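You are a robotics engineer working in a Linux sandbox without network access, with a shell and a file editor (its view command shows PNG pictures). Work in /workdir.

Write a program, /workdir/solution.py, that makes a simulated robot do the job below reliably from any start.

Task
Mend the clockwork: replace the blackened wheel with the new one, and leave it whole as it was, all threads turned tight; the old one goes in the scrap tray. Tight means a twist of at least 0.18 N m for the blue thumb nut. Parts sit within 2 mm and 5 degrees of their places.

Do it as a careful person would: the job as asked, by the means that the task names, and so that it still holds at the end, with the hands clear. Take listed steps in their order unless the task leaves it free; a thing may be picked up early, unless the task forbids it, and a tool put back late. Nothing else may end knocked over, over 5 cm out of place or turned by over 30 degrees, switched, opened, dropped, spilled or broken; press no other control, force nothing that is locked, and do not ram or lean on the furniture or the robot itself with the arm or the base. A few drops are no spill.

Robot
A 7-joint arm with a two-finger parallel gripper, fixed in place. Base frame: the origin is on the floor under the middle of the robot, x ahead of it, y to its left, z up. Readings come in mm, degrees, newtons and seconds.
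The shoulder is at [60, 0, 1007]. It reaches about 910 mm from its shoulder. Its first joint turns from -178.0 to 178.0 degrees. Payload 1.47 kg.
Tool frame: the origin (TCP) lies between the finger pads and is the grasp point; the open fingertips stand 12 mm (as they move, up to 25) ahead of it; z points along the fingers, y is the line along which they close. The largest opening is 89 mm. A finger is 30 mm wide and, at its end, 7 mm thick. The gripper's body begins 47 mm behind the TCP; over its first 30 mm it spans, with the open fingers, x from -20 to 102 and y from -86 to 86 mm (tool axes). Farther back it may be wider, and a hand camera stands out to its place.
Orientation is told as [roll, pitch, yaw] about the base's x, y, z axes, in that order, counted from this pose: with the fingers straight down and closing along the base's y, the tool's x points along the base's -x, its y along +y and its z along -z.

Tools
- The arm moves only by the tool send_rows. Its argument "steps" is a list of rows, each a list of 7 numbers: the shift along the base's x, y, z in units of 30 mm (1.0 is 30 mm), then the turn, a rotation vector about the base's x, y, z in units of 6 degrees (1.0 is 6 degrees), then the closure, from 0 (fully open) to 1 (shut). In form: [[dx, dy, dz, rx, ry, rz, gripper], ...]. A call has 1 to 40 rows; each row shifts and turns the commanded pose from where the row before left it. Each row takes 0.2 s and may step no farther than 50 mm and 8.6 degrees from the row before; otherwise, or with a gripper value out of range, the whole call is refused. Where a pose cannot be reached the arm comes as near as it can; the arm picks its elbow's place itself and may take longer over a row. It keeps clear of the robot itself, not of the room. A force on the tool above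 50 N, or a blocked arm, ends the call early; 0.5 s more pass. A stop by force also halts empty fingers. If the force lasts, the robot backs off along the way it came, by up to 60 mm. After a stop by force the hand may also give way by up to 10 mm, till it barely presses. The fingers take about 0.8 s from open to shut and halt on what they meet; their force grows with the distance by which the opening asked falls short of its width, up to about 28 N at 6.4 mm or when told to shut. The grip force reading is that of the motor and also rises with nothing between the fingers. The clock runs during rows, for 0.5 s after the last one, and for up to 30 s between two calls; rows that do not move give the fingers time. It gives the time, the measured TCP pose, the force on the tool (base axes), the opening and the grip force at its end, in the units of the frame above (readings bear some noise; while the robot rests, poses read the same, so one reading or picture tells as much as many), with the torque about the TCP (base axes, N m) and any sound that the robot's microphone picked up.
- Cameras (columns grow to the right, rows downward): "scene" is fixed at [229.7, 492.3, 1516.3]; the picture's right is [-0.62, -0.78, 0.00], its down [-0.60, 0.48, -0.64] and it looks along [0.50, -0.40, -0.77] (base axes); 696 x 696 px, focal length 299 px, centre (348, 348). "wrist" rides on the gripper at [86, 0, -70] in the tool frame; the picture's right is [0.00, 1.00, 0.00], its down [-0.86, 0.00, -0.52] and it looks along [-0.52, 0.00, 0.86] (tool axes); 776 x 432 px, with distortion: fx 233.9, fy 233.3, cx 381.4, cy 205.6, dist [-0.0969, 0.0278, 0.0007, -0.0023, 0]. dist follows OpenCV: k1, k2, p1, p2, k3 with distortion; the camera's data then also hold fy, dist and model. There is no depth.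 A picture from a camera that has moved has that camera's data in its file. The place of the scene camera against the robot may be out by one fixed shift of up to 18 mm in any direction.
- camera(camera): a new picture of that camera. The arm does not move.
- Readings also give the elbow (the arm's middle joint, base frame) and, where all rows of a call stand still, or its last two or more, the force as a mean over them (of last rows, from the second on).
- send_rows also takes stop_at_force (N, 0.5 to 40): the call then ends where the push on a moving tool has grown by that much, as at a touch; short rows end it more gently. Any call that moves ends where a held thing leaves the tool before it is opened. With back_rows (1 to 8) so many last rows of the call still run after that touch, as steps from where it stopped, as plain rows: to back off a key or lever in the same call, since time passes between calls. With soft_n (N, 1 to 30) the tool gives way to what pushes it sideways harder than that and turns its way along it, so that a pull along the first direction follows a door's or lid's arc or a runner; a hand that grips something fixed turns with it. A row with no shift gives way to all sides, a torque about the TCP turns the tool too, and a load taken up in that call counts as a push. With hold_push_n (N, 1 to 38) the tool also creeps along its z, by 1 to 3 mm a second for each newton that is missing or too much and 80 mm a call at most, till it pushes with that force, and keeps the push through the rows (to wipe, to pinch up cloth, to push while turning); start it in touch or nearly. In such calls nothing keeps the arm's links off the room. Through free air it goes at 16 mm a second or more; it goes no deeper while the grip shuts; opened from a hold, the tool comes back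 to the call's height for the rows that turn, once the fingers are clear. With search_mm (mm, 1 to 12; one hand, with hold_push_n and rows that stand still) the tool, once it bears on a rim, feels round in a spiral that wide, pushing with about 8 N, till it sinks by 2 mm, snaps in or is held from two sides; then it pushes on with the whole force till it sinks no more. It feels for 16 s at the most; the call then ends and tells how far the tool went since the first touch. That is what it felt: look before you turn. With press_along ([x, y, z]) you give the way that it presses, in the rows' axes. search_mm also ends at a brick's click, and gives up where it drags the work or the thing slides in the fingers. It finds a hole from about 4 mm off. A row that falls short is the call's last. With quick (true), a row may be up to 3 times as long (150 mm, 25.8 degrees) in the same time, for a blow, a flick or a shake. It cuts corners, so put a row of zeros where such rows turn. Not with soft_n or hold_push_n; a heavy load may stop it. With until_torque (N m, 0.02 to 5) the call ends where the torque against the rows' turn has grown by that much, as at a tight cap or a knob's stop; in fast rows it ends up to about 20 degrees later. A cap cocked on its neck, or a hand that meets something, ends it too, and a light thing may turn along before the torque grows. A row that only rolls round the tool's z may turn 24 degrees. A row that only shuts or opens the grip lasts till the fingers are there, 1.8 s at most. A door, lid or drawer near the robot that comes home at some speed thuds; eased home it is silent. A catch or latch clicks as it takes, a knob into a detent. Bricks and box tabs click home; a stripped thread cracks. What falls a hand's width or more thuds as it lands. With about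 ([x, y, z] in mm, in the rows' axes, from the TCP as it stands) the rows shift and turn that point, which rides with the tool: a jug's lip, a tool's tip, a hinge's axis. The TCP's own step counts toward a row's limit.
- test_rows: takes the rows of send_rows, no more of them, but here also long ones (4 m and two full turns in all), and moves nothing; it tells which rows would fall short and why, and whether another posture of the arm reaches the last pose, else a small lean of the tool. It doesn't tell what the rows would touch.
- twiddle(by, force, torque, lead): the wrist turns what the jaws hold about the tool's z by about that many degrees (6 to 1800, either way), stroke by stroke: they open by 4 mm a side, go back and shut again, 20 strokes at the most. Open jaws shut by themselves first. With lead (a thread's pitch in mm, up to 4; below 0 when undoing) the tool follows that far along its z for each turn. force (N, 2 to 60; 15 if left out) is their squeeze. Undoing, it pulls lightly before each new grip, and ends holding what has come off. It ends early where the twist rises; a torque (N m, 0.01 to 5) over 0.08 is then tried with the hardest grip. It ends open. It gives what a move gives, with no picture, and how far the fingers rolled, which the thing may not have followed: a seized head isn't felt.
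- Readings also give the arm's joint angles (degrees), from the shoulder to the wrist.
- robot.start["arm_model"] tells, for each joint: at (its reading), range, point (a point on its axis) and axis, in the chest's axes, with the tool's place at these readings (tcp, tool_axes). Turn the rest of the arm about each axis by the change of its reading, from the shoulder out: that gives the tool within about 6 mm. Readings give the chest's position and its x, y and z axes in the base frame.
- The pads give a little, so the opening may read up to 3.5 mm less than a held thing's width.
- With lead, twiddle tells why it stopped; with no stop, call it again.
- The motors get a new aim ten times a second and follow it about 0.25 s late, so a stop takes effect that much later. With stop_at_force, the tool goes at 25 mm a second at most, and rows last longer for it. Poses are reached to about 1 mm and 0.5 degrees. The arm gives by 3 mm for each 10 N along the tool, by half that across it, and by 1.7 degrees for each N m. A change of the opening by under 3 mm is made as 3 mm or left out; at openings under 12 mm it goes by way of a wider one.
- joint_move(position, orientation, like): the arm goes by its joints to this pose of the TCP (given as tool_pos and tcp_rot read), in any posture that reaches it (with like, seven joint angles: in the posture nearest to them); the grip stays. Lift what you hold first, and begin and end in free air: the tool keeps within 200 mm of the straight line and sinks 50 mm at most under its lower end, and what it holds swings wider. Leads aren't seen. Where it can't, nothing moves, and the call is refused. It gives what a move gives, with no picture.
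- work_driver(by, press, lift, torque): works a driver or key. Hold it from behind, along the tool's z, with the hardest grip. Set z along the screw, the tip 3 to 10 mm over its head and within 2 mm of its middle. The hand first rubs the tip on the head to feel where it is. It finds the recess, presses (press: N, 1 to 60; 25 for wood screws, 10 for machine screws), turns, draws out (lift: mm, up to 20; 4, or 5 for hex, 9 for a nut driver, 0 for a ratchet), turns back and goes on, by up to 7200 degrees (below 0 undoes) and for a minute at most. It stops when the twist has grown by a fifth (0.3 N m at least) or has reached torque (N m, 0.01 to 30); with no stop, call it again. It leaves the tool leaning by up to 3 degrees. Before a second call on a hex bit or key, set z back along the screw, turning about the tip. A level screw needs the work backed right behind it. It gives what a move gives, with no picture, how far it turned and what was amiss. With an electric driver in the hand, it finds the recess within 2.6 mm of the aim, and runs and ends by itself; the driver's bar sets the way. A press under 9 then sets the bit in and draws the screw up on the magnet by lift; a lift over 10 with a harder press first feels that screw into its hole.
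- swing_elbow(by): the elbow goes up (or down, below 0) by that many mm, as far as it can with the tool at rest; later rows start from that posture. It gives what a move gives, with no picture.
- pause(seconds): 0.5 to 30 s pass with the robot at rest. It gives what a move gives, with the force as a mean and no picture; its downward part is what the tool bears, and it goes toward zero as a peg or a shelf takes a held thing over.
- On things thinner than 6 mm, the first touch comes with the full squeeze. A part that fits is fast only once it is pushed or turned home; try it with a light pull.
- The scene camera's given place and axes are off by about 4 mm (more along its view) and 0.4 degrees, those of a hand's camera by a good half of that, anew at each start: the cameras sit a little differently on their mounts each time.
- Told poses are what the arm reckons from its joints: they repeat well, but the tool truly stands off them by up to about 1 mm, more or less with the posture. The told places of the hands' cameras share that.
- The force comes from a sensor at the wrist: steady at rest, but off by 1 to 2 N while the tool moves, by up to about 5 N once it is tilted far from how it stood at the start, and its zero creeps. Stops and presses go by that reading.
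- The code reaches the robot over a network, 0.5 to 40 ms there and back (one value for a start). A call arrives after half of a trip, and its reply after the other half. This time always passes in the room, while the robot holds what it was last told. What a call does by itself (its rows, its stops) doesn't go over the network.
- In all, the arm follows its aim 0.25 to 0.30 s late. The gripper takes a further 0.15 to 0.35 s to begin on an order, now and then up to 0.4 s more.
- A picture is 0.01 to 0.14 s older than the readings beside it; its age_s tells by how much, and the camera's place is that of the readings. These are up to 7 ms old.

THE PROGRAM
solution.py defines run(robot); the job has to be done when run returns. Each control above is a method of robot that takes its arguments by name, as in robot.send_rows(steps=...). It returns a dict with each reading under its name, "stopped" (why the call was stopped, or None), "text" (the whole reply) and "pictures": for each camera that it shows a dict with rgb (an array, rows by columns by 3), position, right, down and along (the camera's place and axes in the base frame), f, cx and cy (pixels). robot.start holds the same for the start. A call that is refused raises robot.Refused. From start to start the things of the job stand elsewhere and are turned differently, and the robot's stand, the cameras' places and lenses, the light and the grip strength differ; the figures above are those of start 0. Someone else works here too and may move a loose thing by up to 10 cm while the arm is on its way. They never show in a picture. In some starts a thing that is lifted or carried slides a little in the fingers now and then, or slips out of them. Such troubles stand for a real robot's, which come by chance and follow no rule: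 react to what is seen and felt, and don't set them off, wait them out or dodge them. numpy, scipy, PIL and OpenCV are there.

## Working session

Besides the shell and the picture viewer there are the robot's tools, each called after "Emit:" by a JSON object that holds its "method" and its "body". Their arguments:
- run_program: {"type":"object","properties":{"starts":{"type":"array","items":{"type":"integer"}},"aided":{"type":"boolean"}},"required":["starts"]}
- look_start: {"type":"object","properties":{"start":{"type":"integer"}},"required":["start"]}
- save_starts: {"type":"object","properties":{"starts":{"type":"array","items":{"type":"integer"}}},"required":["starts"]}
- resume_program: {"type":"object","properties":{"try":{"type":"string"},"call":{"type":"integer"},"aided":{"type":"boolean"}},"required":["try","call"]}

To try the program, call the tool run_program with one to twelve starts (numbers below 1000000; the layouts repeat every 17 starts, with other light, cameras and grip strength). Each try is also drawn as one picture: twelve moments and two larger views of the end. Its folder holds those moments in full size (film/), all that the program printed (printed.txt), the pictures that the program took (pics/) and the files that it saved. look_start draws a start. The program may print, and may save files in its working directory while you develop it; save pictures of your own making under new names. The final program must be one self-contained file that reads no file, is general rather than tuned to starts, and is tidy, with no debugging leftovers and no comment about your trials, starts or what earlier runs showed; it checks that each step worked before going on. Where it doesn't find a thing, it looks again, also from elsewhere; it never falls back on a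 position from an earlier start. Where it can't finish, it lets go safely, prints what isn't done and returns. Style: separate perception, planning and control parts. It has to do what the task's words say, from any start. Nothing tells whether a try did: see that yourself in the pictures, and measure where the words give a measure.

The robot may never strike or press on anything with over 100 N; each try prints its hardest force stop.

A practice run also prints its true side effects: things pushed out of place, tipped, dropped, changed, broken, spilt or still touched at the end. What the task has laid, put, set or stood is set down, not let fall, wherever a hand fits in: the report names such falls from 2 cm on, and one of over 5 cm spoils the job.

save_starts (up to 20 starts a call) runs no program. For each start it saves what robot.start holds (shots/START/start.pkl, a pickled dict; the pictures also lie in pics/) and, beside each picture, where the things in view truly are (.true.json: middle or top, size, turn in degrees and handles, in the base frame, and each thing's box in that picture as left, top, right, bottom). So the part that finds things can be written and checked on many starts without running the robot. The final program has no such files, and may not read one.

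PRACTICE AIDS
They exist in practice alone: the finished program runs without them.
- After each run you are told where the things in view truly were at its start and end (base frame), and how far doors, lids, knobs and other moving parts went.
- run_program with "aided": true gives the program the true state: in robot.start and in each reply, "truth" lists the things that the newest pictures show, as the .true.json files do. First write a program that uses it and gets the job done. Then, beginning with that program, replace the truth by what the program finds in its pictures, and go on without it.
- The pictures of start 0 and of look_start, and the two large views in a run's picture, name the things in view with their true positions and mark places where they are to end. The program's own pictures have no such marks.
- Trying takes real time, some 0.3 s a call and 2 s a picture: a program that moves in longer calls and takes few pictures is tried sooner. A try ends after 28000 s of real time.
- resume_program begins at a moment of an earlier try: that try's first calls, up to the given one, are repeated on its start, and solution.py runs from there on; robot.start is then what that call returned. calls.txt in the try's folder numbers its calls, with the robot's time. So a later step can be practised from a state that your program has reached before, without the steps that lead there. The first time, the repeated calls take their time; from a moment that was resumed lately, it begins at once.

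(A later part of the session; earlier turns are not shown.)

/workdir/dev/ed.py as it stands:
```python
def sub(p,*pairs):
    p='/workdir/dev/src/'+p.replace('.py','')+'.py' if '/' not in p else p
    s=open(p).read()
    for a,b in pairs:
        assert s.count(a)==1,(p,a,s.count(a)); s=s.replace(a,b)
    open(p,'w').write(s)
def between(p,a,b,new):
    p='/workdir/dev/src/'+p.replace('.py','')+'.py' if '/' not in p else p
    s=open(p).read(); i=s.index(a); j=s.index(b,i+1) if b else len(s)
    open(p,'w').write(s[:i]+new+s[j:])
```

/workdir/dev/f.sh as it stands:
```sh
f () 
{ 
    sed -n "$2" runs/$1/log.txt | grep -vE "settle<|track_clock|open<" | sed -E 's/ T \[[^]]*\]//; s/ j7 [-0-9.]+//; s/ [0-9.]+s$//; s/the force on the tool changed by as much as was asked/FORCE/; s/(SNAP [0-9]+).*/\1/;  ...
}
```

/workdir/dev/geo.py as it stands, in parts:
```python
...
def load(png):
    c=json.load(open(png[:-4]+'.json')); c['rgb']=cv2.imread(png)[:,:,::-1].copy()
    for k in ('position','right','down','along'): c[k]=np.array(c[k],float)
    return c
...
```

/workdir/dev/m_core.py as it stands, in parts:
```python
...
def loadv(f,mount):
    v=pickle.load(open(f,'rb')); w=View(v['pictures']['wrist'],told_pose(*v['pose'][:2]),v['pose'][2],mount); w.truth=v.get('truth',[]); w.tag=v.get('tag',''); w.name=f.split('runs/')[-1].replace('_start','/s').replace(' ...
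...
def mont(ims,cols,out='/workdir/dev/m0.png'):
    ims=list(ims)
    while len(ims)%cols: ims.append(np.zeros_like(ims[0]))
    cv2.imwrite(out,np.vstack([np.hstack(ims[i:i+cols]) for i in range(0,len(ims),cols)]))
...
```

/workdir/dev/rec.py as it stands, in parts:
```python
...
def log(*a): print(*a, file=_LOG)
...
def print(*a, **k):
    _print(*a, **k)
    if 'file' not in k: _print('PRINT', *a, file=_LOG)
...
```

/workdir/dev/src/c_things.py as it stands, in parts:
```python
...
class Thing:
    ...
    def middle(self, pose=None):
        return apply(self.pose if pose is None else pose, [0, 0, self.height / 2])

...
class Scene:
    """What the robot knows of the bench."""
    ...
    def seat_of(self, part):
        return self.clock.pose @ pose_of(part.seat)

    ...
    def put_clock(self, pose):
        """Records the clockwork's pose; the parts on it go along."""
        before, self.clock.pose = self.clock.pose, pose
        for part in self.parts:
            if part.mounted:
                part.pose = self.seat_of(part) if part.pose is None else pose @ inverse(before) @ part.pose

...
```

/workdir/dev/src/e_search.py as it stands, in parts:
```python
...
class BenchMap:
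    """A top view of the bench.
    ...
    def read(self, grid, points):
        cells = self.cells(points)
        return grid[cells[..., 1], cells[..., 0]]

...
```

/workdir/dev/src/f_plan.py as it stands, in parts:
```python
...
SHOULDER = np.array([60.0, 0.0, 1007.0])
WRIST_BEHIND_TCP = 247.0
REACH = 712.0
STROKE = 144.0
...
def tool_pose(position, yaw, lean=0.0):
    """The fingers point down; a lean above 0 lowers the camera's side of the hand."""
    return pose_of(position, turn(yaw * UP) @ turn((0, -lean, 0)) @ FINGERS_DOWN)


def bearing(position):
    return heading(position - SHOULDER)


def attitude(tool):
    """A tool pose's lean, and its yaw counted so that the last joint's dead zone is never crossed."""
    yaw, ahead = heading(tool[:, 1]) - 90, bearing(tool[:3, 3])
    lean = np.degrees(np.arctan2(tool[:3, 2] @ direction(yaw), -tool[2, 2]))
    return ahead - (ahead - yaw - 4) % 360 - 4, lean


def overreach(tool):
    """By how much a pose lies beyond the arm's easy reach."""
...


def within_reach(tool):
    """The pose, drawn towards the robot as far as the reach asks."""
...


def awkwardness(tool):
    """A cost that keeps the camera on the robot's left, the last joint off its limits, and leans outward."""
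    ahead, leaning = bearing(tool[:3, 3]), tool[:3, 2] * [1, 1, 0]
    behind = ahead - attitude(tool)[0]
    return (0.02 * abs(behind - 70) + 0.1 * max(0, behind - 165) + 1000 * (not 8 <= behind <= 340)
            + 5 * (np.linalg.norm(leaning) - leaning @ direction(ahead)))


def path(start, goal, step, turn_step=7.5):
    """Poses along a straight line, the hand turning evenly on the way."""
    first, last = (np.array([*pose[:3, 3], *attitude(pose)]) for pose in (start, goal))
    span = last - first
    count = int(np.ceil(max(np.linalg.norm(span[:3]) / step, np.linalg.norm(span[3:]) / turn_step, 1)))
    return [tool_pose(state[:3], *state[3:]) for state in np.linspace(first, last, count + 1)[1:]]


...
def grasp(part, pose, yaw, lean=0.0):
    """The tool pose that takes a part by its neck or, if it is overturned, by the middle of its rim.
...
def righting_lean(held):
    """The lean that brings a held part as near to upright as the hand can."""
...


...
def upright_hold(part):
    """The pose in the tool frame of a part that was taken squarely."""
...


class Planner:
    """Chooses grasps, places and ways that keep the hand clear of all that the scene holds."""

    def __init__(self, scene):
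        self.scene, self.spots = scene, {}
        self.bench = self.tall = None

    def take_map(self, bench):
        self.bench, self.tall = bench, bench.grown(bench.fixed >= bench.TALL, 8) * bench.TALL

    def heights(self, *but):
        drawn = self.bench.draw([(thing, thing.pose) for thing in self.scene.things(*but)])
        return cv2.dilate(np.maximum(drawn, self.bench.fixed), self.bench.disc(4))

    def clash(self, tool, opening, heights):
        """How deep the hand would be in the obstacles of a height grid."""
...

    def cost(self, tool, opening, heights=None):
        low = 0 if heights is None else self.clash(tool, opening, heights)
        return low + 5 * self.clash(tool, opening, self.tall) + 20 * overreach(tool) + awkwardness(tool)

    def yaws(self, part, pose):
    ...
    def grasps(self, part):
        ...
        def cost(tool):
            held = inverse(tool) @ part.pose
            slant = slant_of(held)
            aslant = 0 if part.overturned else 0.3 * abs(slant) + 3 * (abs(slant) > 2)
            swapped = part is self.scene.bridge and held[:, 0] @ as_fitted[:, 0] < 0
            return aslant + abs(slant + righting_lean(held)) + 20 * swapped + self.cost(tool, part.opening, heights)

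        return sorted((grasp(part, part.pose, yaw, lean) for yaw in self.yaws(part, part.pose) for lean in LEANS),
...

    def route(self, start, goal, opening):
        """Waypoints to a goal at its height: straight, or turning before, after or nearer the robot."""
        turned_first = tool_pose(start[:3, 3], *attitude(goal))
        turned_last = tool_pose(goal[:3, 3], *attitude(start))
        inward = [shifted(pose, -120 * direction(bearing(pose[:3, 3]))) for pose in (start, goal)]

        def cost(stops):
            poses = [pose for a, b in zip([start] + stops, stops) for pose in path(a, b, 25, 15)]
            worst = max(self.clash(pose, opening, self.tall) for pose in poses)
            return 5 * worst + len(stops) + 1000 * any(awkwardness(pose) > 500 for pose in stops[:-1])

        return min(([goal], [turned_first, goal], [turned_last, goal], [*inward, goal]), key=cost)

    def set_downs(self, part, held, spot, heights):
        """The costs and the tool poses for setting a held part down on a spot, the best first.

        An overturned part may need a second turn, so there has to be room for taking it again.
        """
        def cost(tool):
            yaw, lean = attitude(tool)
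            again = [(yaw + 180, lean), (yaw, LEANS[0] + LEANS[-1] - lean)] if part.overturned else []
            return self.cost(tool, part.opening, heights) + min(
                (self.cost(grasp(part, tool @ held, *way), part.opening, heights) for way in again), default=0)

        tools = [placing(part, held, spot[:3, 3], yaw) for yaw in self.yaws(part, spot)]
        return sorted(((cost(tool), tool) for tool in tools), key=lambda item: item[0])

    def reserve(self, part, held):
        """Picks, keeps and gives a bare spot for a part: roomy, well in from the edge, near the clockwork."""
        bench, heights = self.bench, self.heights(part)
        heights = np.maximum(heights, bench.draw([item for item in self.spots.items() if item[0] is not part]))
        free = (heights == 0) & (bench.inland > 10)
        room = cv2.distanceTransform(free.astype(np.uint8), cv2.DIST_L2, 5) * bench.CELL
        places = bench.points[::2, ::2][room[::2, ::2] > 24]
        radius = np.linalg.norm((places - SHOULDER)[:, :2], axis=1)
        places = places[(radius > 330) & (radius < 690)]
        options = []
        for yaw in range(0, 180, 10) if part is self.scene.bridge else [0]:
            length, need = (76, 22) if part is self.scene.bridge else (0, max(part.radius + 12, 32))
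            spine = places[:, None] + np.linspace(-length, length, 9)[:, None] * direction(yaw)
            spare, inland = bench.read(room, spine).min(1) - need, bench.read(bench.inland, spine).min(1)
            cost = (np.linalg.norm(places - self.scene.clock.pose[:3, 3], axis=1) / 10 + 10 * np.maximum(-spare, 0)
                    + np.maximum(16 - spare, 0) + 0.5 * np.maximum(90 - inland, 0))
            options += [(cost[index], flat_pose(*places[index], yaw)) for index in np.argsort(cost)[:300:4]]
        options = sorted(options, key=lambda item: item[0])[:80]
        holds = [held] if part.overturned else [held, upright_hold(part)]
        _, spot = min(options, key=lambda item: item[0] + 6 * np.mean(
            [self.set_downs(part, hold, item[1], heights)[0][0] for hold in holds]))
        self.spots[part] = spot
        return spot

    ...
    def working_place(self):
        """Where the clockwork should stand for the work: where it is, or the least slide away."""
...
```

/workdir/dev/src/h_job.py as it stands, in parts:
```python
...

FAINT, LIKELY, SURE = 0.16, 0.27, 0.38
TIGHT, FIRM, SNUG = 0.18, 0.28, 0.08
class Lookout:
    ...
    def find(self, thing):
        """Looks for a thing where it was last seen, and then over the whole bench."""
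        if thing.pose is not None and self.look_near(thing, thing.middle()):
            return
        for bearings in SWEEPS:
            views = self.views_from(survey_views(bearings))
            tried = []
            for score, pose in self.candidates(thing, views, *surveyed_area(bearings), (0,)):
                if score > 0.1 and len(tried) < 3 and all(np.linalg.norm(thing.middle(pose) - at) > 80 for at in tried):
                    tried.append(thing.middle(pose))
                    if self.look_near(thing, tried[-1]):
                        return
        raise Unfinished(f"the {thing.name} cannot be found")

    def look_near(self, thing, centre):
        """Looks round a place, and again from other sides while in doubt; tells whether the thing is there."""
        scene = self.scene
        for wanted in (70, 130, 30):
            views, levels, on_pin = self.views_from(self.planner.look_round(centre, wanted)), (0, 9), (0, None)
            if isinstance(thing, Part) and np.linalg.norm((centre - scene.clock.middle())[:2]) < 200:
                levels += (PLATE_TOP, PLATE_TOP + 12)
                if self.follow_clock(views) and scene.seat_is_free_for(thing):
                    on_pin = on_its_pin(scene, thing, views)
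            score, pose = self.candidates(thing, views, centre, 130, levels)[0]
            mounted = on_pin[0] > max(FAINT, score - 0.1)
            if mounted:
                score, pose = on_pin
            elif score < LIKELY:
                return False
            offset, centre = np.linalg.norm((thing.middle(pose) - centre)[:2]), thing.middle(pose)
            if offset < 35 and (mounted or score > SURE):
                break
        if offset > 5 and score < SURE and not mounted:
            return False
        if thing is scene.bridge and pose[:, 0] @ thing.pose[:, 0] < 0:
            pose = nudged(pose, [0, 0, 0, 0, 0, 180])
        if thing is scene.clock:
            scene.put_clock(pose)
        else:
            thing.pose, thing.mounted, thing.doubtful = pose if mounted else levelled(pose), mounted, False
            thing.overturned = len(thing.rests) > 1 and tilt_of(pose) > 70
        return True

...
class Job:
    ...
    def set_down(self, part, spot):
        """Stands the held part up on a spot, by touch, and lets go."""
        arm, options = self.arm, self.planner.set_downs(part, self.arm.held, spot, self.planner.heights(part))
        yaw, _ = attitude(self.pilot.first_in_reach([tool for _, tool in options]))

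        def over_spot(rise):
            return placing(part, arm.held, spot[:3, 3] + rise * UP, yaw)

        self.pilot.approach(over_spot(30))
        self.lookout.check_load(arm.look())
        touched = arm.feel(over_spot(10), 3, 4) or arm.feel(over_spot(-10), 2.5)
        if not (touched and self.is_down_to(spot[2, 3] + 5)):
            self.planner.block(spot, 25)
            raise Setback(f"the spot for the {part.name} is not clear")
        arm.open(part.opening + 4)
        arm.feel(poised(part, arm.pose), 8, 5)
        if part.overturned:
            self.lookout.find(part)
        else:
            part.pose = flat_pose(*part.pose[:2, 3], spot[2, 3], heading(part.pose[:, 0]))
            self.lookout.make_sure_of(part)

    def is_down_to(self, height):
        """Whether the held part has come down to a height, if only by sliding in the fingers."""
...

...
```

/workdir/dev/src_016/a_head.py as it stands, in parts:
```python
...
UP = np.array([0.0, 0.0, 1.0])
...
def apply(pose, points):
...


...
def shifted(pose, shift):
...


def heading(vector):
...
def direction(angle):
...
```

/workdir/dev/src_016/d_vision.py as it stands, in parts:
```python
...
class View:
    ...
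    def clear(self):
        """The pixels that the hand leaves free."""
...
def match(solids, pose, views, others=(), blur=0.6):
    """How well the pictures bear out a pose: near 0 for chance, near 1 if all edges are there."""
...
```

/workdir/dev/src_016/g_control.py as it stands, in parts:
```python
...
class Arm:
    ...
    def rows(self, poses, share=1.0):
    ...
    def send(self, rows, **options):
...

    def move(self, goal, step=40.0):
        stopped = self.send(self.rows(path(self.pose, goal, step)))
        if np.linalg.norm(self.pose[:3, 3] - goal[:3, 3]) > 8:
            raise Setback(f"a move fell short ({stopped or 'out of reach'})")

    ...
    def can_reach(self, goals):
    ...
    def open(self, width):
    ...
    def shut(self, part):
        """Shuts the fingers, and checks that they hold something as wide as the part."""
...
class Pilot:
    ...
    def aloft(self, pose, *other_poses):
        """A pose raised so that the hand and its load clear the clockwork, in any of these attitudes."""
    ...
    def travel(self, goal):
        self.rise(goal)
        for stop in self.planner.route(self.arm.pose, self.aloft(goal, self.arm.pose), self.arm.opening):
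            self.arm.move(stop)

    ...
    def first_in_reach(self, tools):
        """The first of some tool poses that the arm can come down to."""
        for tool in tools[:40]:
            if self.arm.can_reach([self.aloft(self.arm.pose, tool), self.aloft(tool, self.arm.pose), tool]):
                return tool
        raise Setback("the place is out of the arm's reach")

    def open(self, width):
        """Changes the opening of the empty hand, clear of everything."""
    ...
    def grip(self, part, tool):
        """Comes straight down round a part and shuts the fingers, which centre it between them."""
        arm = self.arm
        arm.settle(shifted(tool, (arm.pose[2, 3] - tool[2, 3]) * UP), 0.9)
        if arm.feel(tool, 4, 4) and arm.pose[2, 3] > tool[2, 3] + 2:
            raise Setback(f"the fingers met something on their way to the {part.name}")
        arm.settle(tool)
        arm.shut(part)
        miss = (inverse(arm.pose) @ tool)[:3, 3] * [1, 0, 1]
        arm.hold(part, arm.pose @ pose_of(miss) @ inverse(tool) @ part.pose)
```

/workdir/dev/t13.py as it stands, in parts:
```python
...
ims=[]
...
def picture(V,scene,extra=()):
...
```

```bash
cd /workdir && . dev/f.sh; for s in 110 129; do for n in $(grep -n "met something\|fell short" runs/017_start$s/log.txt | cut -d: -f1 | sed -n '1p;2p;4p;5p'); do f 017_start$s "$((n-5)),$((n))p" 170 | grep -v "test_rows\|SNAP"; done; echo ....; done
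```

```text
#534 move<travel [479.7, 381.6, 893.9] [0.3, 56.2, -119.1] F [0.9, -0.2, 1.0] op 58.9 0.1  
#535 feel<approach [479.5, 382.5, 847.4] [-0.1, 55.8, -119.9] F [0.6, -0.3, 0.6] op 58.9 0.1  
    confirm ['copper wheel'] (0.53, [489.8 402.6 807.6] y-2.2 t137.0)  ERR [-1.1 -0.4  1.6] tilt 136
#537 feel<grip [479.6, 384.0, 818.6] [-0.1, 55.7, -119.4] F [0.5, -0.4, 0.7] op 58.9 0.0 row 9: FORCE 
PRINT Setback: the fingers met something on their way to the copper wheel.
#550 feel<approach [480.3, 382.2, 847.7] [0.2, 56.1, -119.0] F [0.5, -0.4, 0.6] op 58.9 0.1  
    confirm ['copper wheel'] (0.56, [490.  401.9 809.6] y-3.0 t137.5)  ERR [-0.8 -1.1  3.6] tilt 136
#553 feel<grip [480.4, 382.5, 818.4] [-0.3, 55.6, -119.4] F [0.9, -0.4, 1.2] op 58.9 0.1 row 9: FORCE 
PRINT Setback: the fingers met something on their way to the copper wheel.
#580 move<travel [479.3, 381.5, 893.8] [-0.2, 55.9, -119.3] F [0.8, -0.4, 0.8] op 58.9 0.0  
#581 feel<approach [478.9, 382.8, 847.3] [-0.2, 55.9, -119.2] F [0.8, -0.5, 0.7] op 58.9 0.0  
    confirm ['copper wheel'] (0.49, [489.7 402.6 807.6] y-2.6 t137.5)  ERR [-1.1 -0.3  1.5] tilt 136
#583 feel<grip [478.9, 383.4, 818.0] [0.2, 56.3, -118.9] F [0.8, -0.4, 0.6] op 58.9 0.0 row 9: FORCE 
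PRINT Setback: the fingers met something on their way to the copper wheel.
#585 feel<rise [478.6, 383.4, 894.7] [0.3, 56.3, -118.8] F [0.5, -0.3, 0.4] op 58.9 0.1  
#587 move<travel [467.2, 281.0, 905.3] [-0.1, -0.1, -47.2] F [0.8, -0.6, 0.5] op 88.7 0.0  
#589 move<travel [469.7, 377.7, 904.7] [0.2, -0.3, -47.3] F [0.9, -0.5, 0.4] op 88.7 0.1  
PRINT Setback: a move fell short (out of reach).
....
#352 feel<approach [536.7, 126.3, 848.9] [-0.2, -20.2, -125.1] F [1.2, -0.5, 0.6] op 52.9 0.0  
    confirm ['silver wheel'] (0.43, [544.5 134.8 786.5] y-61.2 t52.8) 
#355 feel<grip [538.5, 126.6, 822.8] [-0.1, -20.2, -125.1] F [1.3, -0.5, 0.8] op 52.9 0.1 row 9: FORCE 
PRINT Setback: the fingers met something on their way to the silver wheel.
#368 feel<approach [535.7, 124.5, 846.9] [-0.4, -4.2, -125.3] F [0.2, 0.2, 0.3] op 52.9 0.1  
    confirm ['silver wheel'] (0.54, [543.3 133.7 784.5] y-56.6 t52.1) 
#371 feel<grip [535.1, 123.2, 819.7] [0.1, -4.1, -125.3] F [0.1, 0.3, 0.5] op 52.9 0.1 row 9: FORCE 
PRINT Setback: the fingers met something on their way to the silver wheel.
....
```

```bash
cd /workdir && . dev/f.sh; n=$(grep -n "STEP _overturn new" runs/017_start114/log.txt | cut -d: -f1); f 017_start114 "$n,$((n+150))p" 170 | grep -v "test_rows\|SNAP\|rise\|move<\|on_its_pin\|wait" | head -48
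```

```text
STEP _overturn new wheel
#476 feel<approach [599.2, 303.3, 845.4] [0.3, -28.0, -13.8] F [0.4, 0.2, -0.2] op 64.0 0.1  
    confirm ['new wheel'] (0.56, [602.7 301.9 780. ] y46.0 t0.0)  ERR [-1.3  0.9  0. ] tilt 0
#478 feel<grip [598.1, 303.7, 808.7] [-0.2, -28.2, -13.5] F [0.4, -0.2, -0.3] op 64.0 0.0  
#484 shut<grip [599.4, 305.3, 815.4] [0.3, -28.5, -13.8] F [-0.14, -0.01, 3.81] op 11.6 27.9 row 1: the held thing left the tool 
PRINT Setback: the fingers missed the new wheel.
    search ['new wheel'] ((0.66, [611.9 303.  779.5] y36.4 t0.6), (0.60, [611.6 303.  779.8] y-105.6 t4.4)
#498 feel<approach [607.5, 304.6, 844.4] [0.0, -28.0, -23.6] F [0.3, -0.1, -0.2] op 63.7 0.1  
    confirm ['new wheel'] (0.57, [611.8 303.2 780. ] y35.9 t0.0)  ERR [-1.2  1.2  0. ] tilt 0
#500 feel<grip [607.5, 305.1, 808.4] [0.0, -28.0, -23.7] F [0.7, -0.3, 0.0] op 63.7 0.1  
#501 shut<grip [607.5, 305.1, 808.5] [0.0, -28.0, -23.7] F [0.64, -0.24, 0.08] op 51.3 27.4  
#505 feel<approach [607.7, 296.3, 840.9] [-0.5, 55.8, -45.3] F [0.3, 0.0, -0.6] op 51.3 28.1  
    in_hand ['new wheel'] (0.42, [587.9 315.8 833.2] y41.6 t83.8)  HELD [ 9.2 -0.1 27.4] y116.6 t152.0 slant 152.0 ERR [-0.6  0.3  0.8] tilt 84
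#507 feel<set_down [608.3, 297.0, 827.2] [0.1, 55.8, -44.9] F [0.2, 0.3, -0.7] op 51.3 27.5 row 5: FORCE 
    in_hand ['new wheel'] (0.42, [588.6 316.6 819.5] y41.6 t83.8)  HELD [ 9.2 -0.1 27.4] y116.3 t152.0 slant 152.0 ERR [-0.9  0.1  1.1] tilt 84
PRINT Setback: the spot for the new wheel is not clear.
#512 feel<approach [608.8, 223.1, 842.1] [-0.5, 55.8, -45.8] F [0.4, 0.2, -0.4] op 51.3 28.0  
    in_hand ['new wheel'] (0.40, [589.3 243.  834.4] y41.1 t83.8)  HELD [ 9.2  0.1 27.4] y116.6 t152.0 slant 152.0 ERR [-0.2  0.4  1. ] tilt 84
#514 feel<set_down [609.5, 223.7, 840.1] [-0.1, 55.6, -45.4] F [0.5, 0.1, 0.9] op 51.3 27.6 row 3: FORCE 
    in_hand ['new wheel'] (0.43, [589.7 243.2 832.3] y41.1 t83.6)  HELD [ 9.2 -0.4 27.4] y116.4 t152.0 slant 152.0 ERR [0.2 0.6 0.9] tilt 84
PRINT Setback: the spot for the new wheel is not clear.
PRINT Setback: the new wheel slipped out of the fingers.
    search ['new wheel'] ((0.24, [568.2 115.3 804.1] y159.4 t128.1), (0.30, [508.3 247.6 820. ] y149.0 t178.5)
    search ['new wheel'] ((0.70, [447.5 339.9 788.7] y40.4 t1.0), (0.67, [446.5 340.1 787. ] y40.7 t3.6)
    search ['new wheel'] ((0.71, [444.7 340.  783.8] y41.9 t0.6), (0.46, [446.6 338.7 782.9] y-171.7 t18.8)
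    search ['new wheel'] ((0.56, [444.5 340.9 783.9] y-175.0 t1.2), (0.55, [444.5 340.9 784. ] y-30.8 t1.2)
    search ['new wheel'] ((0.32, [388.5 619.2 816.4] y179.6 t173.5), (0.26, [380.9 618.1 813.3] y119.4 t142.5)
    search ['new wheel'] ((0.32, [388.6 618.2 816.9] y116.2 t176.0), (0.26, [384.2 613.4 815.9] y152.3 t148.3)
    search ['new wheel'] ((0.32, [388.3 618.1 816.7] y131.5 t174.5), (0.23, [381.  610.3 807. ] y-141.9 t136.9)
STEP install new wheel
#581 feel<approach [388.9, 606.2, 851.8] [0.4, 51.8, -93.2] F [0.3, -0.1, -0.1] op 62.9 0.1  
    confirm ['new wheel'] (0.41, [390.7 618.1 824.2] y109.9 t174.6)  ERR [-481.3  729.1  794.3] tilt 0
#585 feel<grip [390.0, 607.2, 831.6] [-0.4, 51.8, -93.8] F [0.4, 0.2, -0.2] op 62.9 0.1  
#591 shut<grip [389.5, 607.9, 832.0] [-0.2, 51.9, -93.7] F [0.48, -0.04, 0.06] op 54.3 27.2  
PRINT Setback: the fingers missed the new wheel.
```

```bash
cd /workdir && n=$(grep -n "fell short" runs/017_start110/log.txt | head -1 | cut -d: -f1); sed -n "$((n-5)),$((n+9))p" runs/017_start110/log.txt | sed -E 's/ F \[[^]]*\] T \[[^]]*\]//' | cut -c1-140; grep -n "^58[6-9]\|^59[0-1]" runs/017_start110/calls.txt | cut -c1-400; tail -2 runs/017_start110/calls.txt | cut -c1-300
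```

```text
#585 feel<rise<open t 1184.3 [478.6, 383.4, 894.7] [0.3, 56.3, -118.8] op 58.9 0.1 j7 64.0  
#586 open<open<views_from t 1185.4 [478.5, 383.4, 894.7] [0.4, 56.3, -118.8] op 88.7 0.1 j7 64.0  
#587 move<travel<views_from t 1188.9 [467.2, 281.0, 905.3] [-0.1, -0.1, -47.2] op 88.7 0.0 j7 71.5  
#588 SNAP 89 look<views_from<look_near
#589 move<travel<views_from t 1190.5 [469.7, 377.7, 904.7] [0.2, -0.3, -47.3] op 88.7 0.1 j7 82.4  
PRINT Setback: a move fell short (out of reach).
#590 wait<_pers t 1192.0 [469.6, 377.7, 904.7] [0.2, -0.2, -47.4] op 88.7 0.0 j7 82.4  
#591 move<travel<views_from t 1193.3 [465.8, 280.6, 904.1] [0.2, -0.1, -47.3] op 88.7 0.0 j7 67.2  
#592 SNAP 90 look<views_from<look_near
#593 move<travel<views_from t 1194.8 [470.1, 376.0, 904.9] [-0.1, -0.2, -47.4] op 88.7 0.1 j7 82.0  
PRINT Setback: a move fell short (out of reach).
#594 wait<_pers t 1196.3 [470.4, 376.0, 905.3] [0.0, -0.2, -47.4] op 88.7 0.0 j7 82.0  
#595 move<travel<views_from t 1197.6 [466.0, 281.8, 904.8] [0.1, 0.0, -46.7] op 88.7 0.0 j7 64.7  
#596 SNAP 91 look<views_from<look_near
#597 move<travel<views_from t 1199.1 [470.0, 376.0, 905.1] [-0.2, -0.1, -47.4] op 88.7 0.0 j7 81.4  
586:586 1185.4 s send_rows
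587:587 1188.9 s send_rows
588:588 1188.9 s camera
589:589 1190.5 s send_rows
590:590 1192.0 s pause
591:591 1193.3 s send_rows
601 1203.5 s send_rows
602 1206.6 s send_rows
```

```bash
cd /workdir && python - <<'E'
import pickle
s=pickle.load(open('shots/0/start.pkl','rb')); m=s['arm_model']
print(type(m)); 
for k,v in (m.items() if isinstance(m,dict) else enumerate(m)): 
    if isinstance(v,list) and isinstance(v[0],dict):
        for j in v: print(j)
    else: print(k,v)
E
python - <<'E'
import re,glob,numpy as np
# leaning poses and j7 discrepancy
for f in sorted(glob.glob('/workdir/runs/01[67]_start*/log.txt')):
    out=[]
    for l in open(f):
        m=re.match(r'#(\d+) (\S+) t \S+ \[([^\]]+)\] \[([^\]]+)\].* j7 (\S+)',l)
        if m:
            p=np.array(m[3].split(','),float); r=np.array(m[4].split(','),float); az=np.degrees(np.arctan2(p[1],p[0]-60))
            d=(float(m[5])-(180+az-r[2])+180)%360-180
            if abs(d)>75 and 'approach' in m[2]: out.append('#%s r%.0f lean%.0f rel%.0f d%.0f'%(m[1],np.hypot(p[0]-60,p[1]),-r[1],(r[2]-az+180)%360-180,d))
    print(f.split('/')[-2],out[:8])
E
```

```text
<class 'dict'>
at [-34.99, -14.88, 13.29, 109.42, 3.45, 85.07, 157.51]
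range [[-175.0, 175.0], [-116.0, 118.0], [-175.0, 175.0], [-3.0, 181.0], [-175.0, 175.0], [-95.0, 178.0], [-175.0, 175.0]]
point [[60.0, 0.0, 0.0], [60.0, 0.0, 0.0], [-1.6, 43.1, 283.2], [45.7, 24.7, 296.3], [369.1, -103.7, 344.0], [369.1, -103.7, 344.0], [439.4, -132.6, 247.1]]
axis [[0.0, 0.0, 1.0], [0.5734, 0.8193, 0.0], [-0.2104, 0.1473, 0.9665], [0.376, 0.9247, -0.059], [0.921, -0.38, -0.0857], [0.3814, 0.9244, 0.0009], [0.0007, 0.0007, -1.0]]
slides [False, False, False, False, False, False, False]
tcp [439.5, -132.5, 97.3]
tool_axes [[-1.0, -0.0012, -0.0007], [-0.0012, 1.0, 0.0007], [0.0007, 0.0007, -1.0]]
016_start102 ['#307 r520 lean-56 rel-153 d-109', '#308 r521 lean-56 rel-153 d-130', '#378 r485 lean-56 rel-130 d-80', '#379 r486 lean-56 rel-130 d-93', '#417 r518 lean-56 rel-150 d-102', '#418 r519 lean-56 rel-149 d-119', '#444 r455 lean-56 rel-129 d-81', '#445 r456 lean-56 rel-129 d-93']
016_start110 []
016_start114 ['#394 r485 lean-56 rel-152 d-106', '#395 r486 lean-56 rel-153 d-127']
016_start116 ['#374 r523 lean-56 rel-141 d-91', '#375 r521 lean-56 rel-142 d-108', '#400 r517 lean-56 rel-127 d-85', '#962 r544 lean-56 rel-159 d-120', '#963 r544 lean-56 rel-159 d-137']
017_start102 ['#290 r520 lean-56 rel-152 d-108', '#291 r520 lean-56 rel-151 d-127', '#318 r539 lean-56 rel-150 d-116', '#319 r541 lean-56 rel-150 d-131', '#358 r452 lean-56 rel-131 d-82', '#359 r451 lean-56 rel-130 d-95', '#387 r455 lean-56 rel-131 d-82', '#388 r455 lean-56 rel-131 d-96']
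017_start110 ['#387 r413 lean-56 rel-128 d-82', '#388 r412 lean-56 rel-127 d-94', '#416 r416 lean-56 rel-128 d-81', '#417 r416 lean-56 rel-127 d-94', '#442 r584 lean-56 rel138 d83', '#443 r584 lean-56 rel138 d93', '#565 r567 lean-56 rel-161 d78', '#566 r568 lean-56 rel-161 d79']
017_start114 ['#679 r568 lean-52 rel-155 d-117', '#680 r689 lean-52 rel-156 d-76', '#681 r689 lean-52 rel-156 d-89', '#725 r572 lean-48 rel-146 d-80', '#822 r569 lean-48 rel-146 d-80', '#871 r569 lean-52 rel-147 d-90', '#872 r688 lean-52 rel-147 d-76', '#873 r689 lean-52 rel-146 d-82']
017_start116 ['#409 r502 lean-56 rel-145 d-97', '#410 r505 lean-56 rel-145 d-113', '#510 r494 lean-56 rel-144 d-97', '#511 r494 lean-56 rel-144 d-104', '#574 r568 lean-56 rel-122 d-77', '#672 r570 lean-56 rel-141 d-87', '#673 r572 lean-56 rel-140 d-95', '#701 r571 lean-56 rel-140 d-86']
017_start124 []
017_start129 ['#284 r500 lean-56 rel-153 d-109', '#285 r502 lean-56 rel-154 d-128', '#308 r511 lean-56 rel-154 d-109', '#309 r512 lean-56 rel-155 d-127', '#334 r469 lean-56 rel-149 d-101', '#335 r469 lean-56 rel-149 d-119', '#411 r422 lean-56 rel-123 d-77', '#412 r421 lean-56 rel-123 d-89']
```

```bash
cd /workdir
cat dev/t14.py
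```

```text
__name__='x'; exec(open('/workdir/dev/t13.py').read())
D=pickle.load(open('/workdir/dev/d13.pkl','rb'))
for s in D:
    mount=np.zeros(6)
    V=[loadv(f'/workdir/runs/011_start{s}/v00{i}.pkl',mount) for i in range(3)]
    if s==1: print([v.clear.mean() for v in V])
    scene=Scene(); scene.put_clock(D[s][0]); scene.tray.pose,scene.new.pose=D[s][1:]
    scene.bench=BenchMap(V,scene); P=Planner(scene); t=time.time()
    home=scene.clock.pose; h0=P.hindrance(home,0); W=P.working_place(); t1=time.time(); scene.put_clock(W)
    for part in (scene.bridge,*scene.nuts,scene.silver,scene.copper): P.reserve(part,upright_hold(part))
    t2=time.time()
    mv=apply(inverse(F),W[:3,3])-apply(inverse(F),home[:3,3])
    print(s,'hind',round(h0,1),'move(u,v)',mv[:2].round(),round(heading(W[:,0])-heading(home[:,0])),'after',round(P.hindrance(W,10),1),'seat yaws',[round(wrapped(P.yaw_at_seat(p)-heading(W[:,0]))) for p in (scene.bridge,scene.silver,scene.copper,scene.old)],
      'cost',[round(P.cost(grasp(p,scene.seat_of(p),P.yaw_at_seat(p)),p.opening),1) for p in (scene.bridge,scene.silver)],
      'spots',[round(P.set_down(p,upright_hold(p),sp,P.heights(p))[0],1) for p,sp in P.spots.items()],round(t1-t,1),round(t2-t1,1))
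    ims.append(picture(V,scene,[([(scene.clock,W)],(255,255,255)),(list(P.spots.items()),(0,255,255))]))
mont(ims,3)
```

```bash
cd /workdir && cat > /tmp/e5.py <<'E'
exec(open('/workdir/dev/ed.py').read())
between('f_plan','def awkwardness','def path(','''def wrist_strain(tool):
    """How near the fingers come to pointing along the forearm, past which the wrist would flip over."""
    wrist = apply(tool, [0, 0, -WRIST_BEHIND_TCP]) - SHOULDER
    span = np.linalg.norm(wrist) - WRIST_OFFSET
    bend = np.arccos(np.clip((span ** 2 + FOREARM ** 2 - UPPER_ARM ** 2) / (2 * span * FOREARM), -1, 1))
    dip = bend - np.arcsin(wrist[2] / np.linalg.norm(wrist))
    under_forearm = -np.sin(dip) * direction(heading(wrist)) - np.cos(dip) * UP
    return max(0.0, 0.25 - tool[:3, 2] @ under_forearm)


def awkwardness(tool):
    """A cost that keeps the camera on the robot's left and the wrist off its limits."""
    behind = bearing(tool[:3, 3]) - attitude(tool)[0]
    return (0.02 * abs(behind - 70) + 0.1 * max(0, behind - 165) + 1000 * (not 8 <= behind <= 340)
            + 3 * np.linalg.norm(tool[:2, 2]) + 300 * wrist_strain(tool))


''')
between('f_plan','    def route(','    def set_downs(','''    def routes(self, start, goal, opening):
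        """Ways to a goal, the best first: straight, or turning before, after, upright or nearer the robot."""
        turned_first = tool_pose(start[:3, 3], *attitude(goal))
        turned_last = tool_pose(goal[:3, 3], *attitude(start))
        upright = [within_reach(tool_pose(pose[:3, 3], attitude(pose)[0])) for pose in (start, goal)]
        inward = [shifted(pose, -120 * direction(bearing(pose[:3, 3]))) for pose in upright]

        def cost(stops):
            poses = [pose for a, b in zip([start] + stops, stops) for pose in path(a, b, 25, 15)]
            worst = max(5 * self.clash(pose, opening, self.tall) + 300 * wrist_strain(pose) for pose in poses)
            return worst + len(stops) + 1000 * any(awkwardness(pose) > 500 for pose in stops[:-1])

        return sorted(([*stops, goal] for stops in ([], [turned_first], [turned_last], upright, inward)), key=cost)

''')
sub('f_plan',('WRIST_BEHIND_TCP = 247.0\n','UPPER_ARM, FOREARM, WRIST_OFFSET, WRIST_BEHIND_TCP = 297.0, 351.0, 70.0, 247.0\n'),
('''    """Chooses grasps, places and ways that keep the hand clear of all that the scene holds."""
''','''    """Chooses grasps, places and ways that keep the hand clear of all that the scene holds.

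    `spots` are the places kept for parts, and `tried` the tool poses that have not worked so far.
    """
'''),
('self.scene, self.spots = scene, {}','self.scene, self.spots, self.tried = scene, {}, []'),
('''        low = 0 if heights is None else self.clash(tool, opening, heights)
        return low + 5 * self.clash(tool, opening, self.tall) + 20 * overreach(tool) + awkwardness(tool)
''','''        return 5 * self.clash(tool, opening, self.tall) + 20 * overreach(tool) + awkwardness(tool)

    def cost_at_bench(self, tool, opening, heights):
        """The cost of a pose down among the things; one that is like a failed one costs more."""
        repeats = sum(np.linalg.norm((tool - other)[:2, 3]) < 30 and np.trace(tool[:3, :3].T @ other[:3, :3]) > 2.85
                      for other in self.tried)
        return self.cost(tool, opening) + 3 * self.clash(tool, opening, heights) + 15 * repeats
'''),
('def cost(self, tool, opening, heights=None):','def cost(self, tool, opening):'),
('''            return aslant + abs(slant + righting_lean(held)) + 20 * swapped + self.cost(tool, part.opening, heights)
''','''            unrighted = abs(slant + righting_lean(held))
            return aslant + unrighted + 20 * swapped + self.cost_at_bench(tool, part.opening, heights)
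'''),
('''            return self.cost(tool, part.opening, heights) + min(
                (self.cost(grasp(part, tool @ held, *way), part.opening, heights) for way in again), default=0)
''','''            retakes = [self.cost_at_bench(grasp(part, tool @ held, *way), part.opening, heights) for way in again]
            return self.cost_at_bench(tool, part.opening, heights) + min(retakes, default=0)
'''),
('''+ np.maximum(16 - spare, 0) + 0.5 * np.maximum(90 - inland, 0))''','''+ np.maximum(16 - spare, 0) + np.maximum(120 - inland, 0) ** 2 / 60)'''),
('''item[0] + 6 * np.mean(''','''item[0] + 3 * np.mean('''))
sub('g_control',('''    def move(self, goal, step=40.0):
        stopped = self.send(self.rows(path(self.pose, goal, step)))
''','''    def move(self, goal):
        stopped = self.send(self.rows(path(self.pose, goal, 12 if self.load else 40)))
'''),
('''        for stop in self.planner.route(self.arm.pose, self.aloft(goal, self.arm.pose), self.arm.opening):
''','''        routes = self.planner.routes(self.arm.pose, self.aloft(goal, self.arm.pose), self.arm.opening)
        for stop in next(filter(self.arm.can_reach, routes), routes[0]):
'''),
('''        """The first of some tool poses that the arm can come down to."""
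        for tool in tools[:40]:
            if self.arm.can_reach([self.aloft(self.arm.pose, tool), self.aloft(tool, self.arm.pose), tool]):
                return tool
''','''        """The first of some tool poses that the arm can come down to; it counts as tried from then on."""
        for tool in tools[:40]:
            start = self.aloft(self.arm.pose, tool)
            route = self.planner.routes(start, self.aloft(tool, self.arm.pose), self.arm.opening)[0]
            if self.arm.can_reach([start, *route, tool]):
                self.planner.tried.append(tool)
                return tool
'''),
('''        arm.shut(part)
        miss''','''        arm.shut(part)
        self.planner.tried.clear()
        miss'''))
sub('h_job',('FAINT, LIKELY, SURE = 0.16,','FAINT, LIKELY, SURE = 0.2,'),
('self.look_near(thing, thing.middle()):','self.look_near(thing, thing.middle(), LIKELY):'),
('if self.look_near(thing, tried[-1]):','if self.look_near(thing, tried[-1], SURE):'),
('def look_near(self, thing, centre):','def look_near(self, thing, centre, least_score):'),
('''        if offset > 5 and score < SURE and not mounted:
''','''        if not mounted and score < (SURE if offset > 5 else least_score):
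'''),
('''        if not (touched and self.is_down_to(spot[2, 3] + 5)):
''','''        if not (touched and self.is_down_to(spot[2, 3] + (14 if part.overturned else 5))):
'''),
('''        arm.open(part.opening + 4)
''','''        self.planner.tried.clear()
        arm.open(part.opening + 4)
'''))
E
python /tmp/e5.py; cat dev/t13.py | head -30
```

```text
exec(open('/workdir/dev/m_core.py').read())
ims=[]
F=flat_pose(560,200,0,-45)
def build(s):
    mount=np.zeros(6)
    V=[loadv(f'/workdir/runs/011_start{s}/v00{i}.pkl',mount) for i in range(3)]
    scene=Scene(); t=time.time()
    R=search(clockwork(True),V,np.array([560,200]),330,count=3); scene.put_clock(R[0][1]); t1=time.time()
    T=search(scene.tray,V,np.array([450,300]),330); scene.tray.pose=T[0][1]; t2=time.time()
    N=search(scene.new,V,np.array([520,200]),250,levels=(0,8),upright_only=True); scene.new.pose=N[0][1]; t3=time.time()
    scene.bench=BenchMap(V,scene); t4=time.time()
    tt=lambda n:[x for v in V for x in tr(v,n)][0]
    ct=clock_truth([v for v in V if tr(v,'clockwork plate')][0])
    print(s,'clock',[round(r[0],2) for r in R],(R[0][1]-ct)[:2,3].round(1),'tray',[round(r[0],2) for r in T],(T[0][1][:2,3]-tt('scrap')['top'][:2]).round(1),'new',[round(r[0],2) for r in N],(scene.new.middle()-tt('new wheel')['centre']).round(1),'t',np.diff([t,t1,t2,t3,t4]).round(1))
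    return V,scene
def picture(V,scene,extra=()):
    M=scene.bench
    o=ortho(V[1],F,(-480,480),(-260,340),780,1.5)
    X,Y=np.meshgrid(np.arange(-480,480,1.5),np.arange(340,-260,-1.5)); P=apply(F,np.dstack([X,Y,0*X]))
    h=M.read(M.fixed,P); inl=M.read(M.inland,P)
    o[h==M.CLUTTER]=o[h==M.CLUTTER]//2+np.array([120,60,0],np.uint8)
    o[h==M.TALL]=o[h==M.TALL]//2+np.array([60,0,120],np.uint8)
    o[np.abs(inl)<2]=(0,255,0)
    for items,col in extra:
        d=(M.read(M.draw(items),P)>0).astype(np.uint8); cs,_=cv2.findContours(d,cv2.RETR_LIST,cv2.CHAIN_APPROX_NONE); cv2.drawContours(o,cs,-1,col,1)
    cv2.putText(o,V[0].name,(4,14),0,0.5,(0,255,0),1)
    return o
if __name__=='__main__':
    D={}
    for s in (1,2,3,5,9,12,13,15,16):
```

```bash
cd /workdir && cat > dev/t14.py <<'E'
__name__='x'; exec(open('/workdir/dev/t13.py').read().replace('M=scene.bench','M=scene.benchmap'))
D=pickle.load(open('/workdir/dev/d13.pkl','rb'))
for s in D:
    mount=np.zeros(6)
    V=[loadv(f'/workdir/runs/011_start{s}/v00{i}.pkl',mount) for i in range(3)]
    scene=Scene(); scene.put_clock(D[s][0]); scene.tray.pose,scene.new.pose=D[s][1:]
    P=Planner(scene); scene.benchmap=BenchMap(V,scene); P.take_map(scene.benchmap); t=time.time()
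    W=P.working_place(); t1=time.time(); scene.put_clock(W)
    for part in (scene.bridge,*scene.nuts,scene.silver,scene.copper): P.reserve(part,upright_hold(part))
    t2=time.time()
    print(s,'pins inland',[int(P.bench.read(P.bench.inland,scene.seat_of(p)[:3,3])) for p in (*scene.nuts,scene.new,scene.silver)],'spots',[int(P.bench.read(P.bench.inland,sp[:3,3])) for sp in P.spots.values()],
      'cost',[round(float(P.set_downs(p,upright_hold(p),sp,P.heights(p))[0][0]),1) for p,sp in P.spots.items()],round(t1-t,1),round(t2-t1,1))
    ims.append(picture(V,scene,[([(scene.clock,W)],(255,255,255)),(list(P.spots.items()),(0,255,255))])[40:360,60:580])
mont(ims,3)
E
python dev/t14.py
```

```text
1 pins inland [97, 178, 119, 156] spots [211, 240, 189, 138, 241] cost [0.6, 0.1, 0.0, 0.0, 0.1] 0.0 5.0
2 pins inland [42, 88, 54, 74] spots [189, 222, 227, 188, 204] cost [0.4, 0.1, 0.1, 0.1, 0.6] 1.0 6.8
3 pins inland [37, 115, 60, 95] spots [196, 225, 264, 99, 205] cost [0.7, 0.1, 0.1, 0.1, 0.0] 0.3 4.6
5 pins inland [135, 123, 135, 126] spots [204, 255, 147, 255, 205] cost [0.2, 0.0, 0.1, 0.1, 0.0] 0.4 6.0
9 pins inland [65, 168, 94, 139] spots [209, 98, 259, 231, 152] cost [0.7, 0.4, 0.1, 0.1, 0.0] 0.6 4.6
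12 pins inland [141, 161, 147, 155] spots [265, 118, 147, 203, 220] cost [1.0, 0.4, 0.0, 0.1, 1.1] 0.3 4.9
13 pins inland [98, 147, 113, 132] spots [223, 257, 183, 246, 144] cost [0.6, 0.0, 0.1, 0.1, 0.1] 0.4 5.3
15 pins inland [55, 122, 73, 101] spots [216, 243, 239, 266, 75] cost [0.9, 0.2, 0.1, 0.2, 0.1] 0.0 4.7
16 pins inland [36, 110, 59, 90] spots [195, 161, 223, 76, 53] cost [1.8, 0.6, 0.1, 0.0, 0.8] 0.9 6.4
```

View /workdir/dev/m0.png

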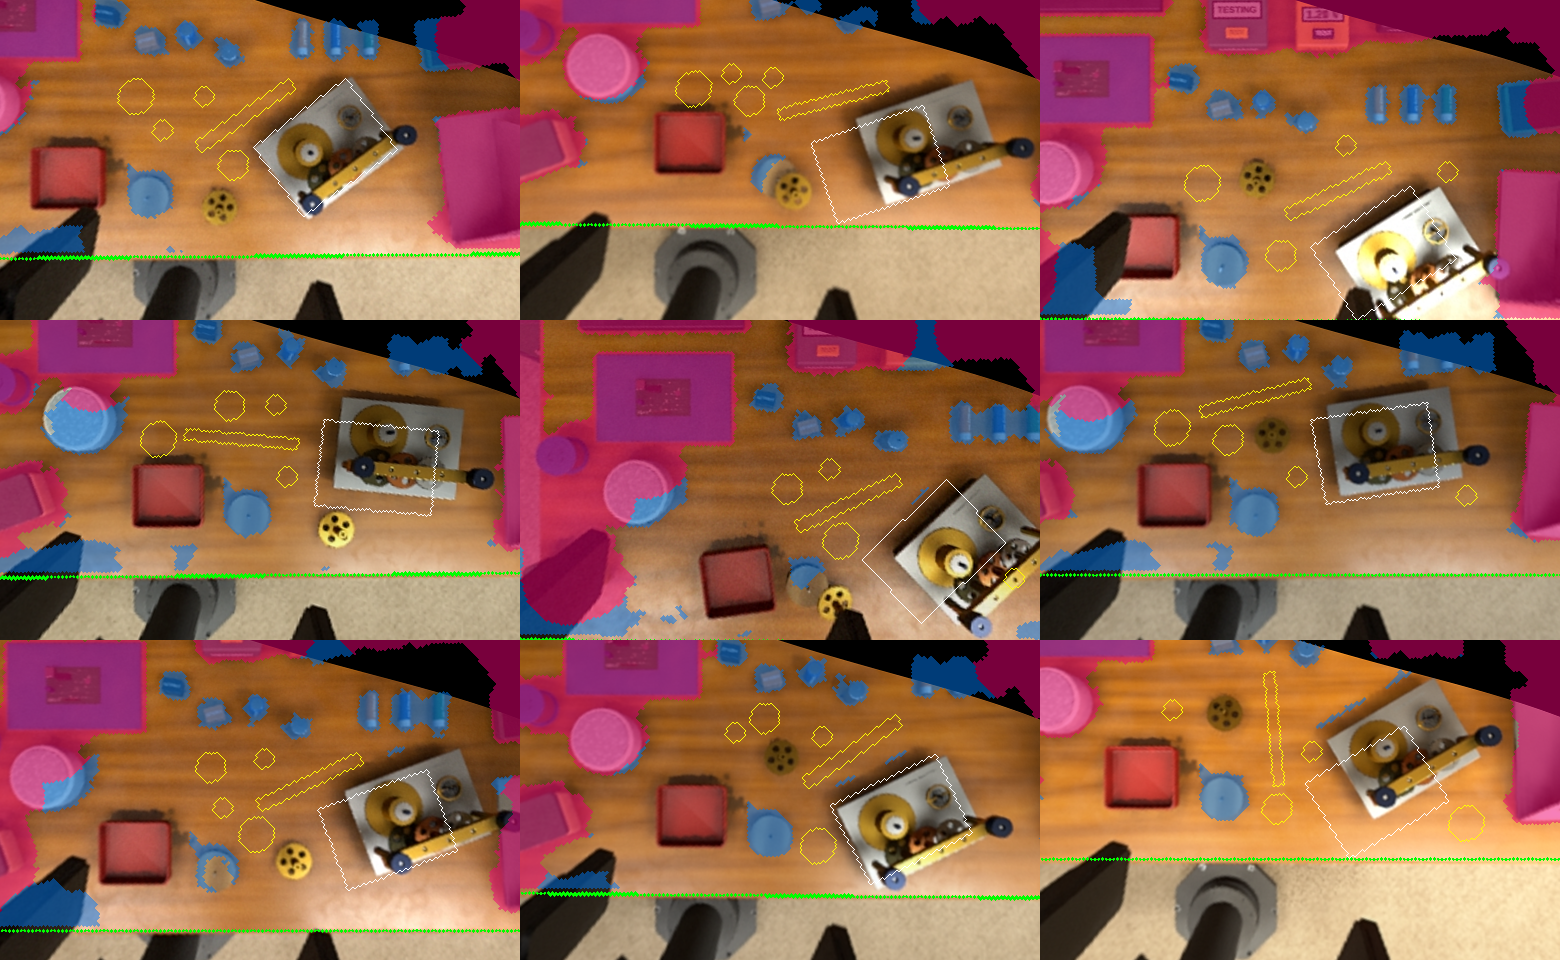

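```bash
cd /workdir && python - <<'E'
exec(open('/workdir/dev/ed.py').read())
sub('f_plan',('(0, max(part.radius + 12, 32))','(0, max(part.radius + 9, 27))'),
('self.scene.clock.pose[:3, 3], axis=1) / 10 + 10 * np.maximum(-spare, 0)','self.scene.clock.pose[:3, 3], axis=1) / 12 + 8 * np.maximum(-spare, 0)'),
('+ np.maximum(16 - spare, 0) + np.maximum(120 - inland, 0) ** 2 / 60)','+ np.maximum(12 - spare, 0) + np.maximum(130 - inland, 0) ** 2 / 50)'))
E
python dev/t14.py
```

```text
1 pins inland [97, 178, 119, 156] spots [217, 132, 245, 195, 252] cost [0.7, 0.0, 0.2, 0.1, 0.0] 0.0 4.8
2 pins inland [42, 88, 54, 74] spots [183, 217, 199, 216, 67] cost [0.4, 0.0, 0.1, 0.4, 0.1] 1.1 5.3
3 pins inland [37, 115, 60, 95] spots [201, 203, 127, 258, 253] cost [0.7, 0.1, 0.1, 0.1, 0.0] 0.3 4.7
5 pins inland [135, 123, 135, 126] spots [204, 176, 227, 216, 272] cost [1.5, 0.0, 0.1, 0.1, 0.2] 0.4 4.7
9 pins inland [65, 168, 94, 139] spots [214, 152, 265, 242, 202] cost [0.7, 0.3, 0.4, 0.1, 0.0] 0.4 5.0
12 pins inland [141, 161, 147, 155] spots [265, 118, 147, 203, 214] cost [1.0, 0.4, 0.0, 0.1, 0.2] 0.3 4.8
13 pins inland [98, 147, 113, 132] spots [223, 149, 246, 200, 234] cost [0.7, 0.0, 0.0, 0.0, 0.1] 0.4 4.6
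15 pins inland [55, 122, 73, 101] spots [216, 239, 131, 215, 266] cost [0.9, 0.1, 0.1, 0.1, 0.2] 0.0 4.7
16 pins inland [36, 110, 59, 90] spots [212, 161, 121, 217, 87] cost [1.7, 0.0, 0.1, 0.1, 0.6] 0.8 4.7
```

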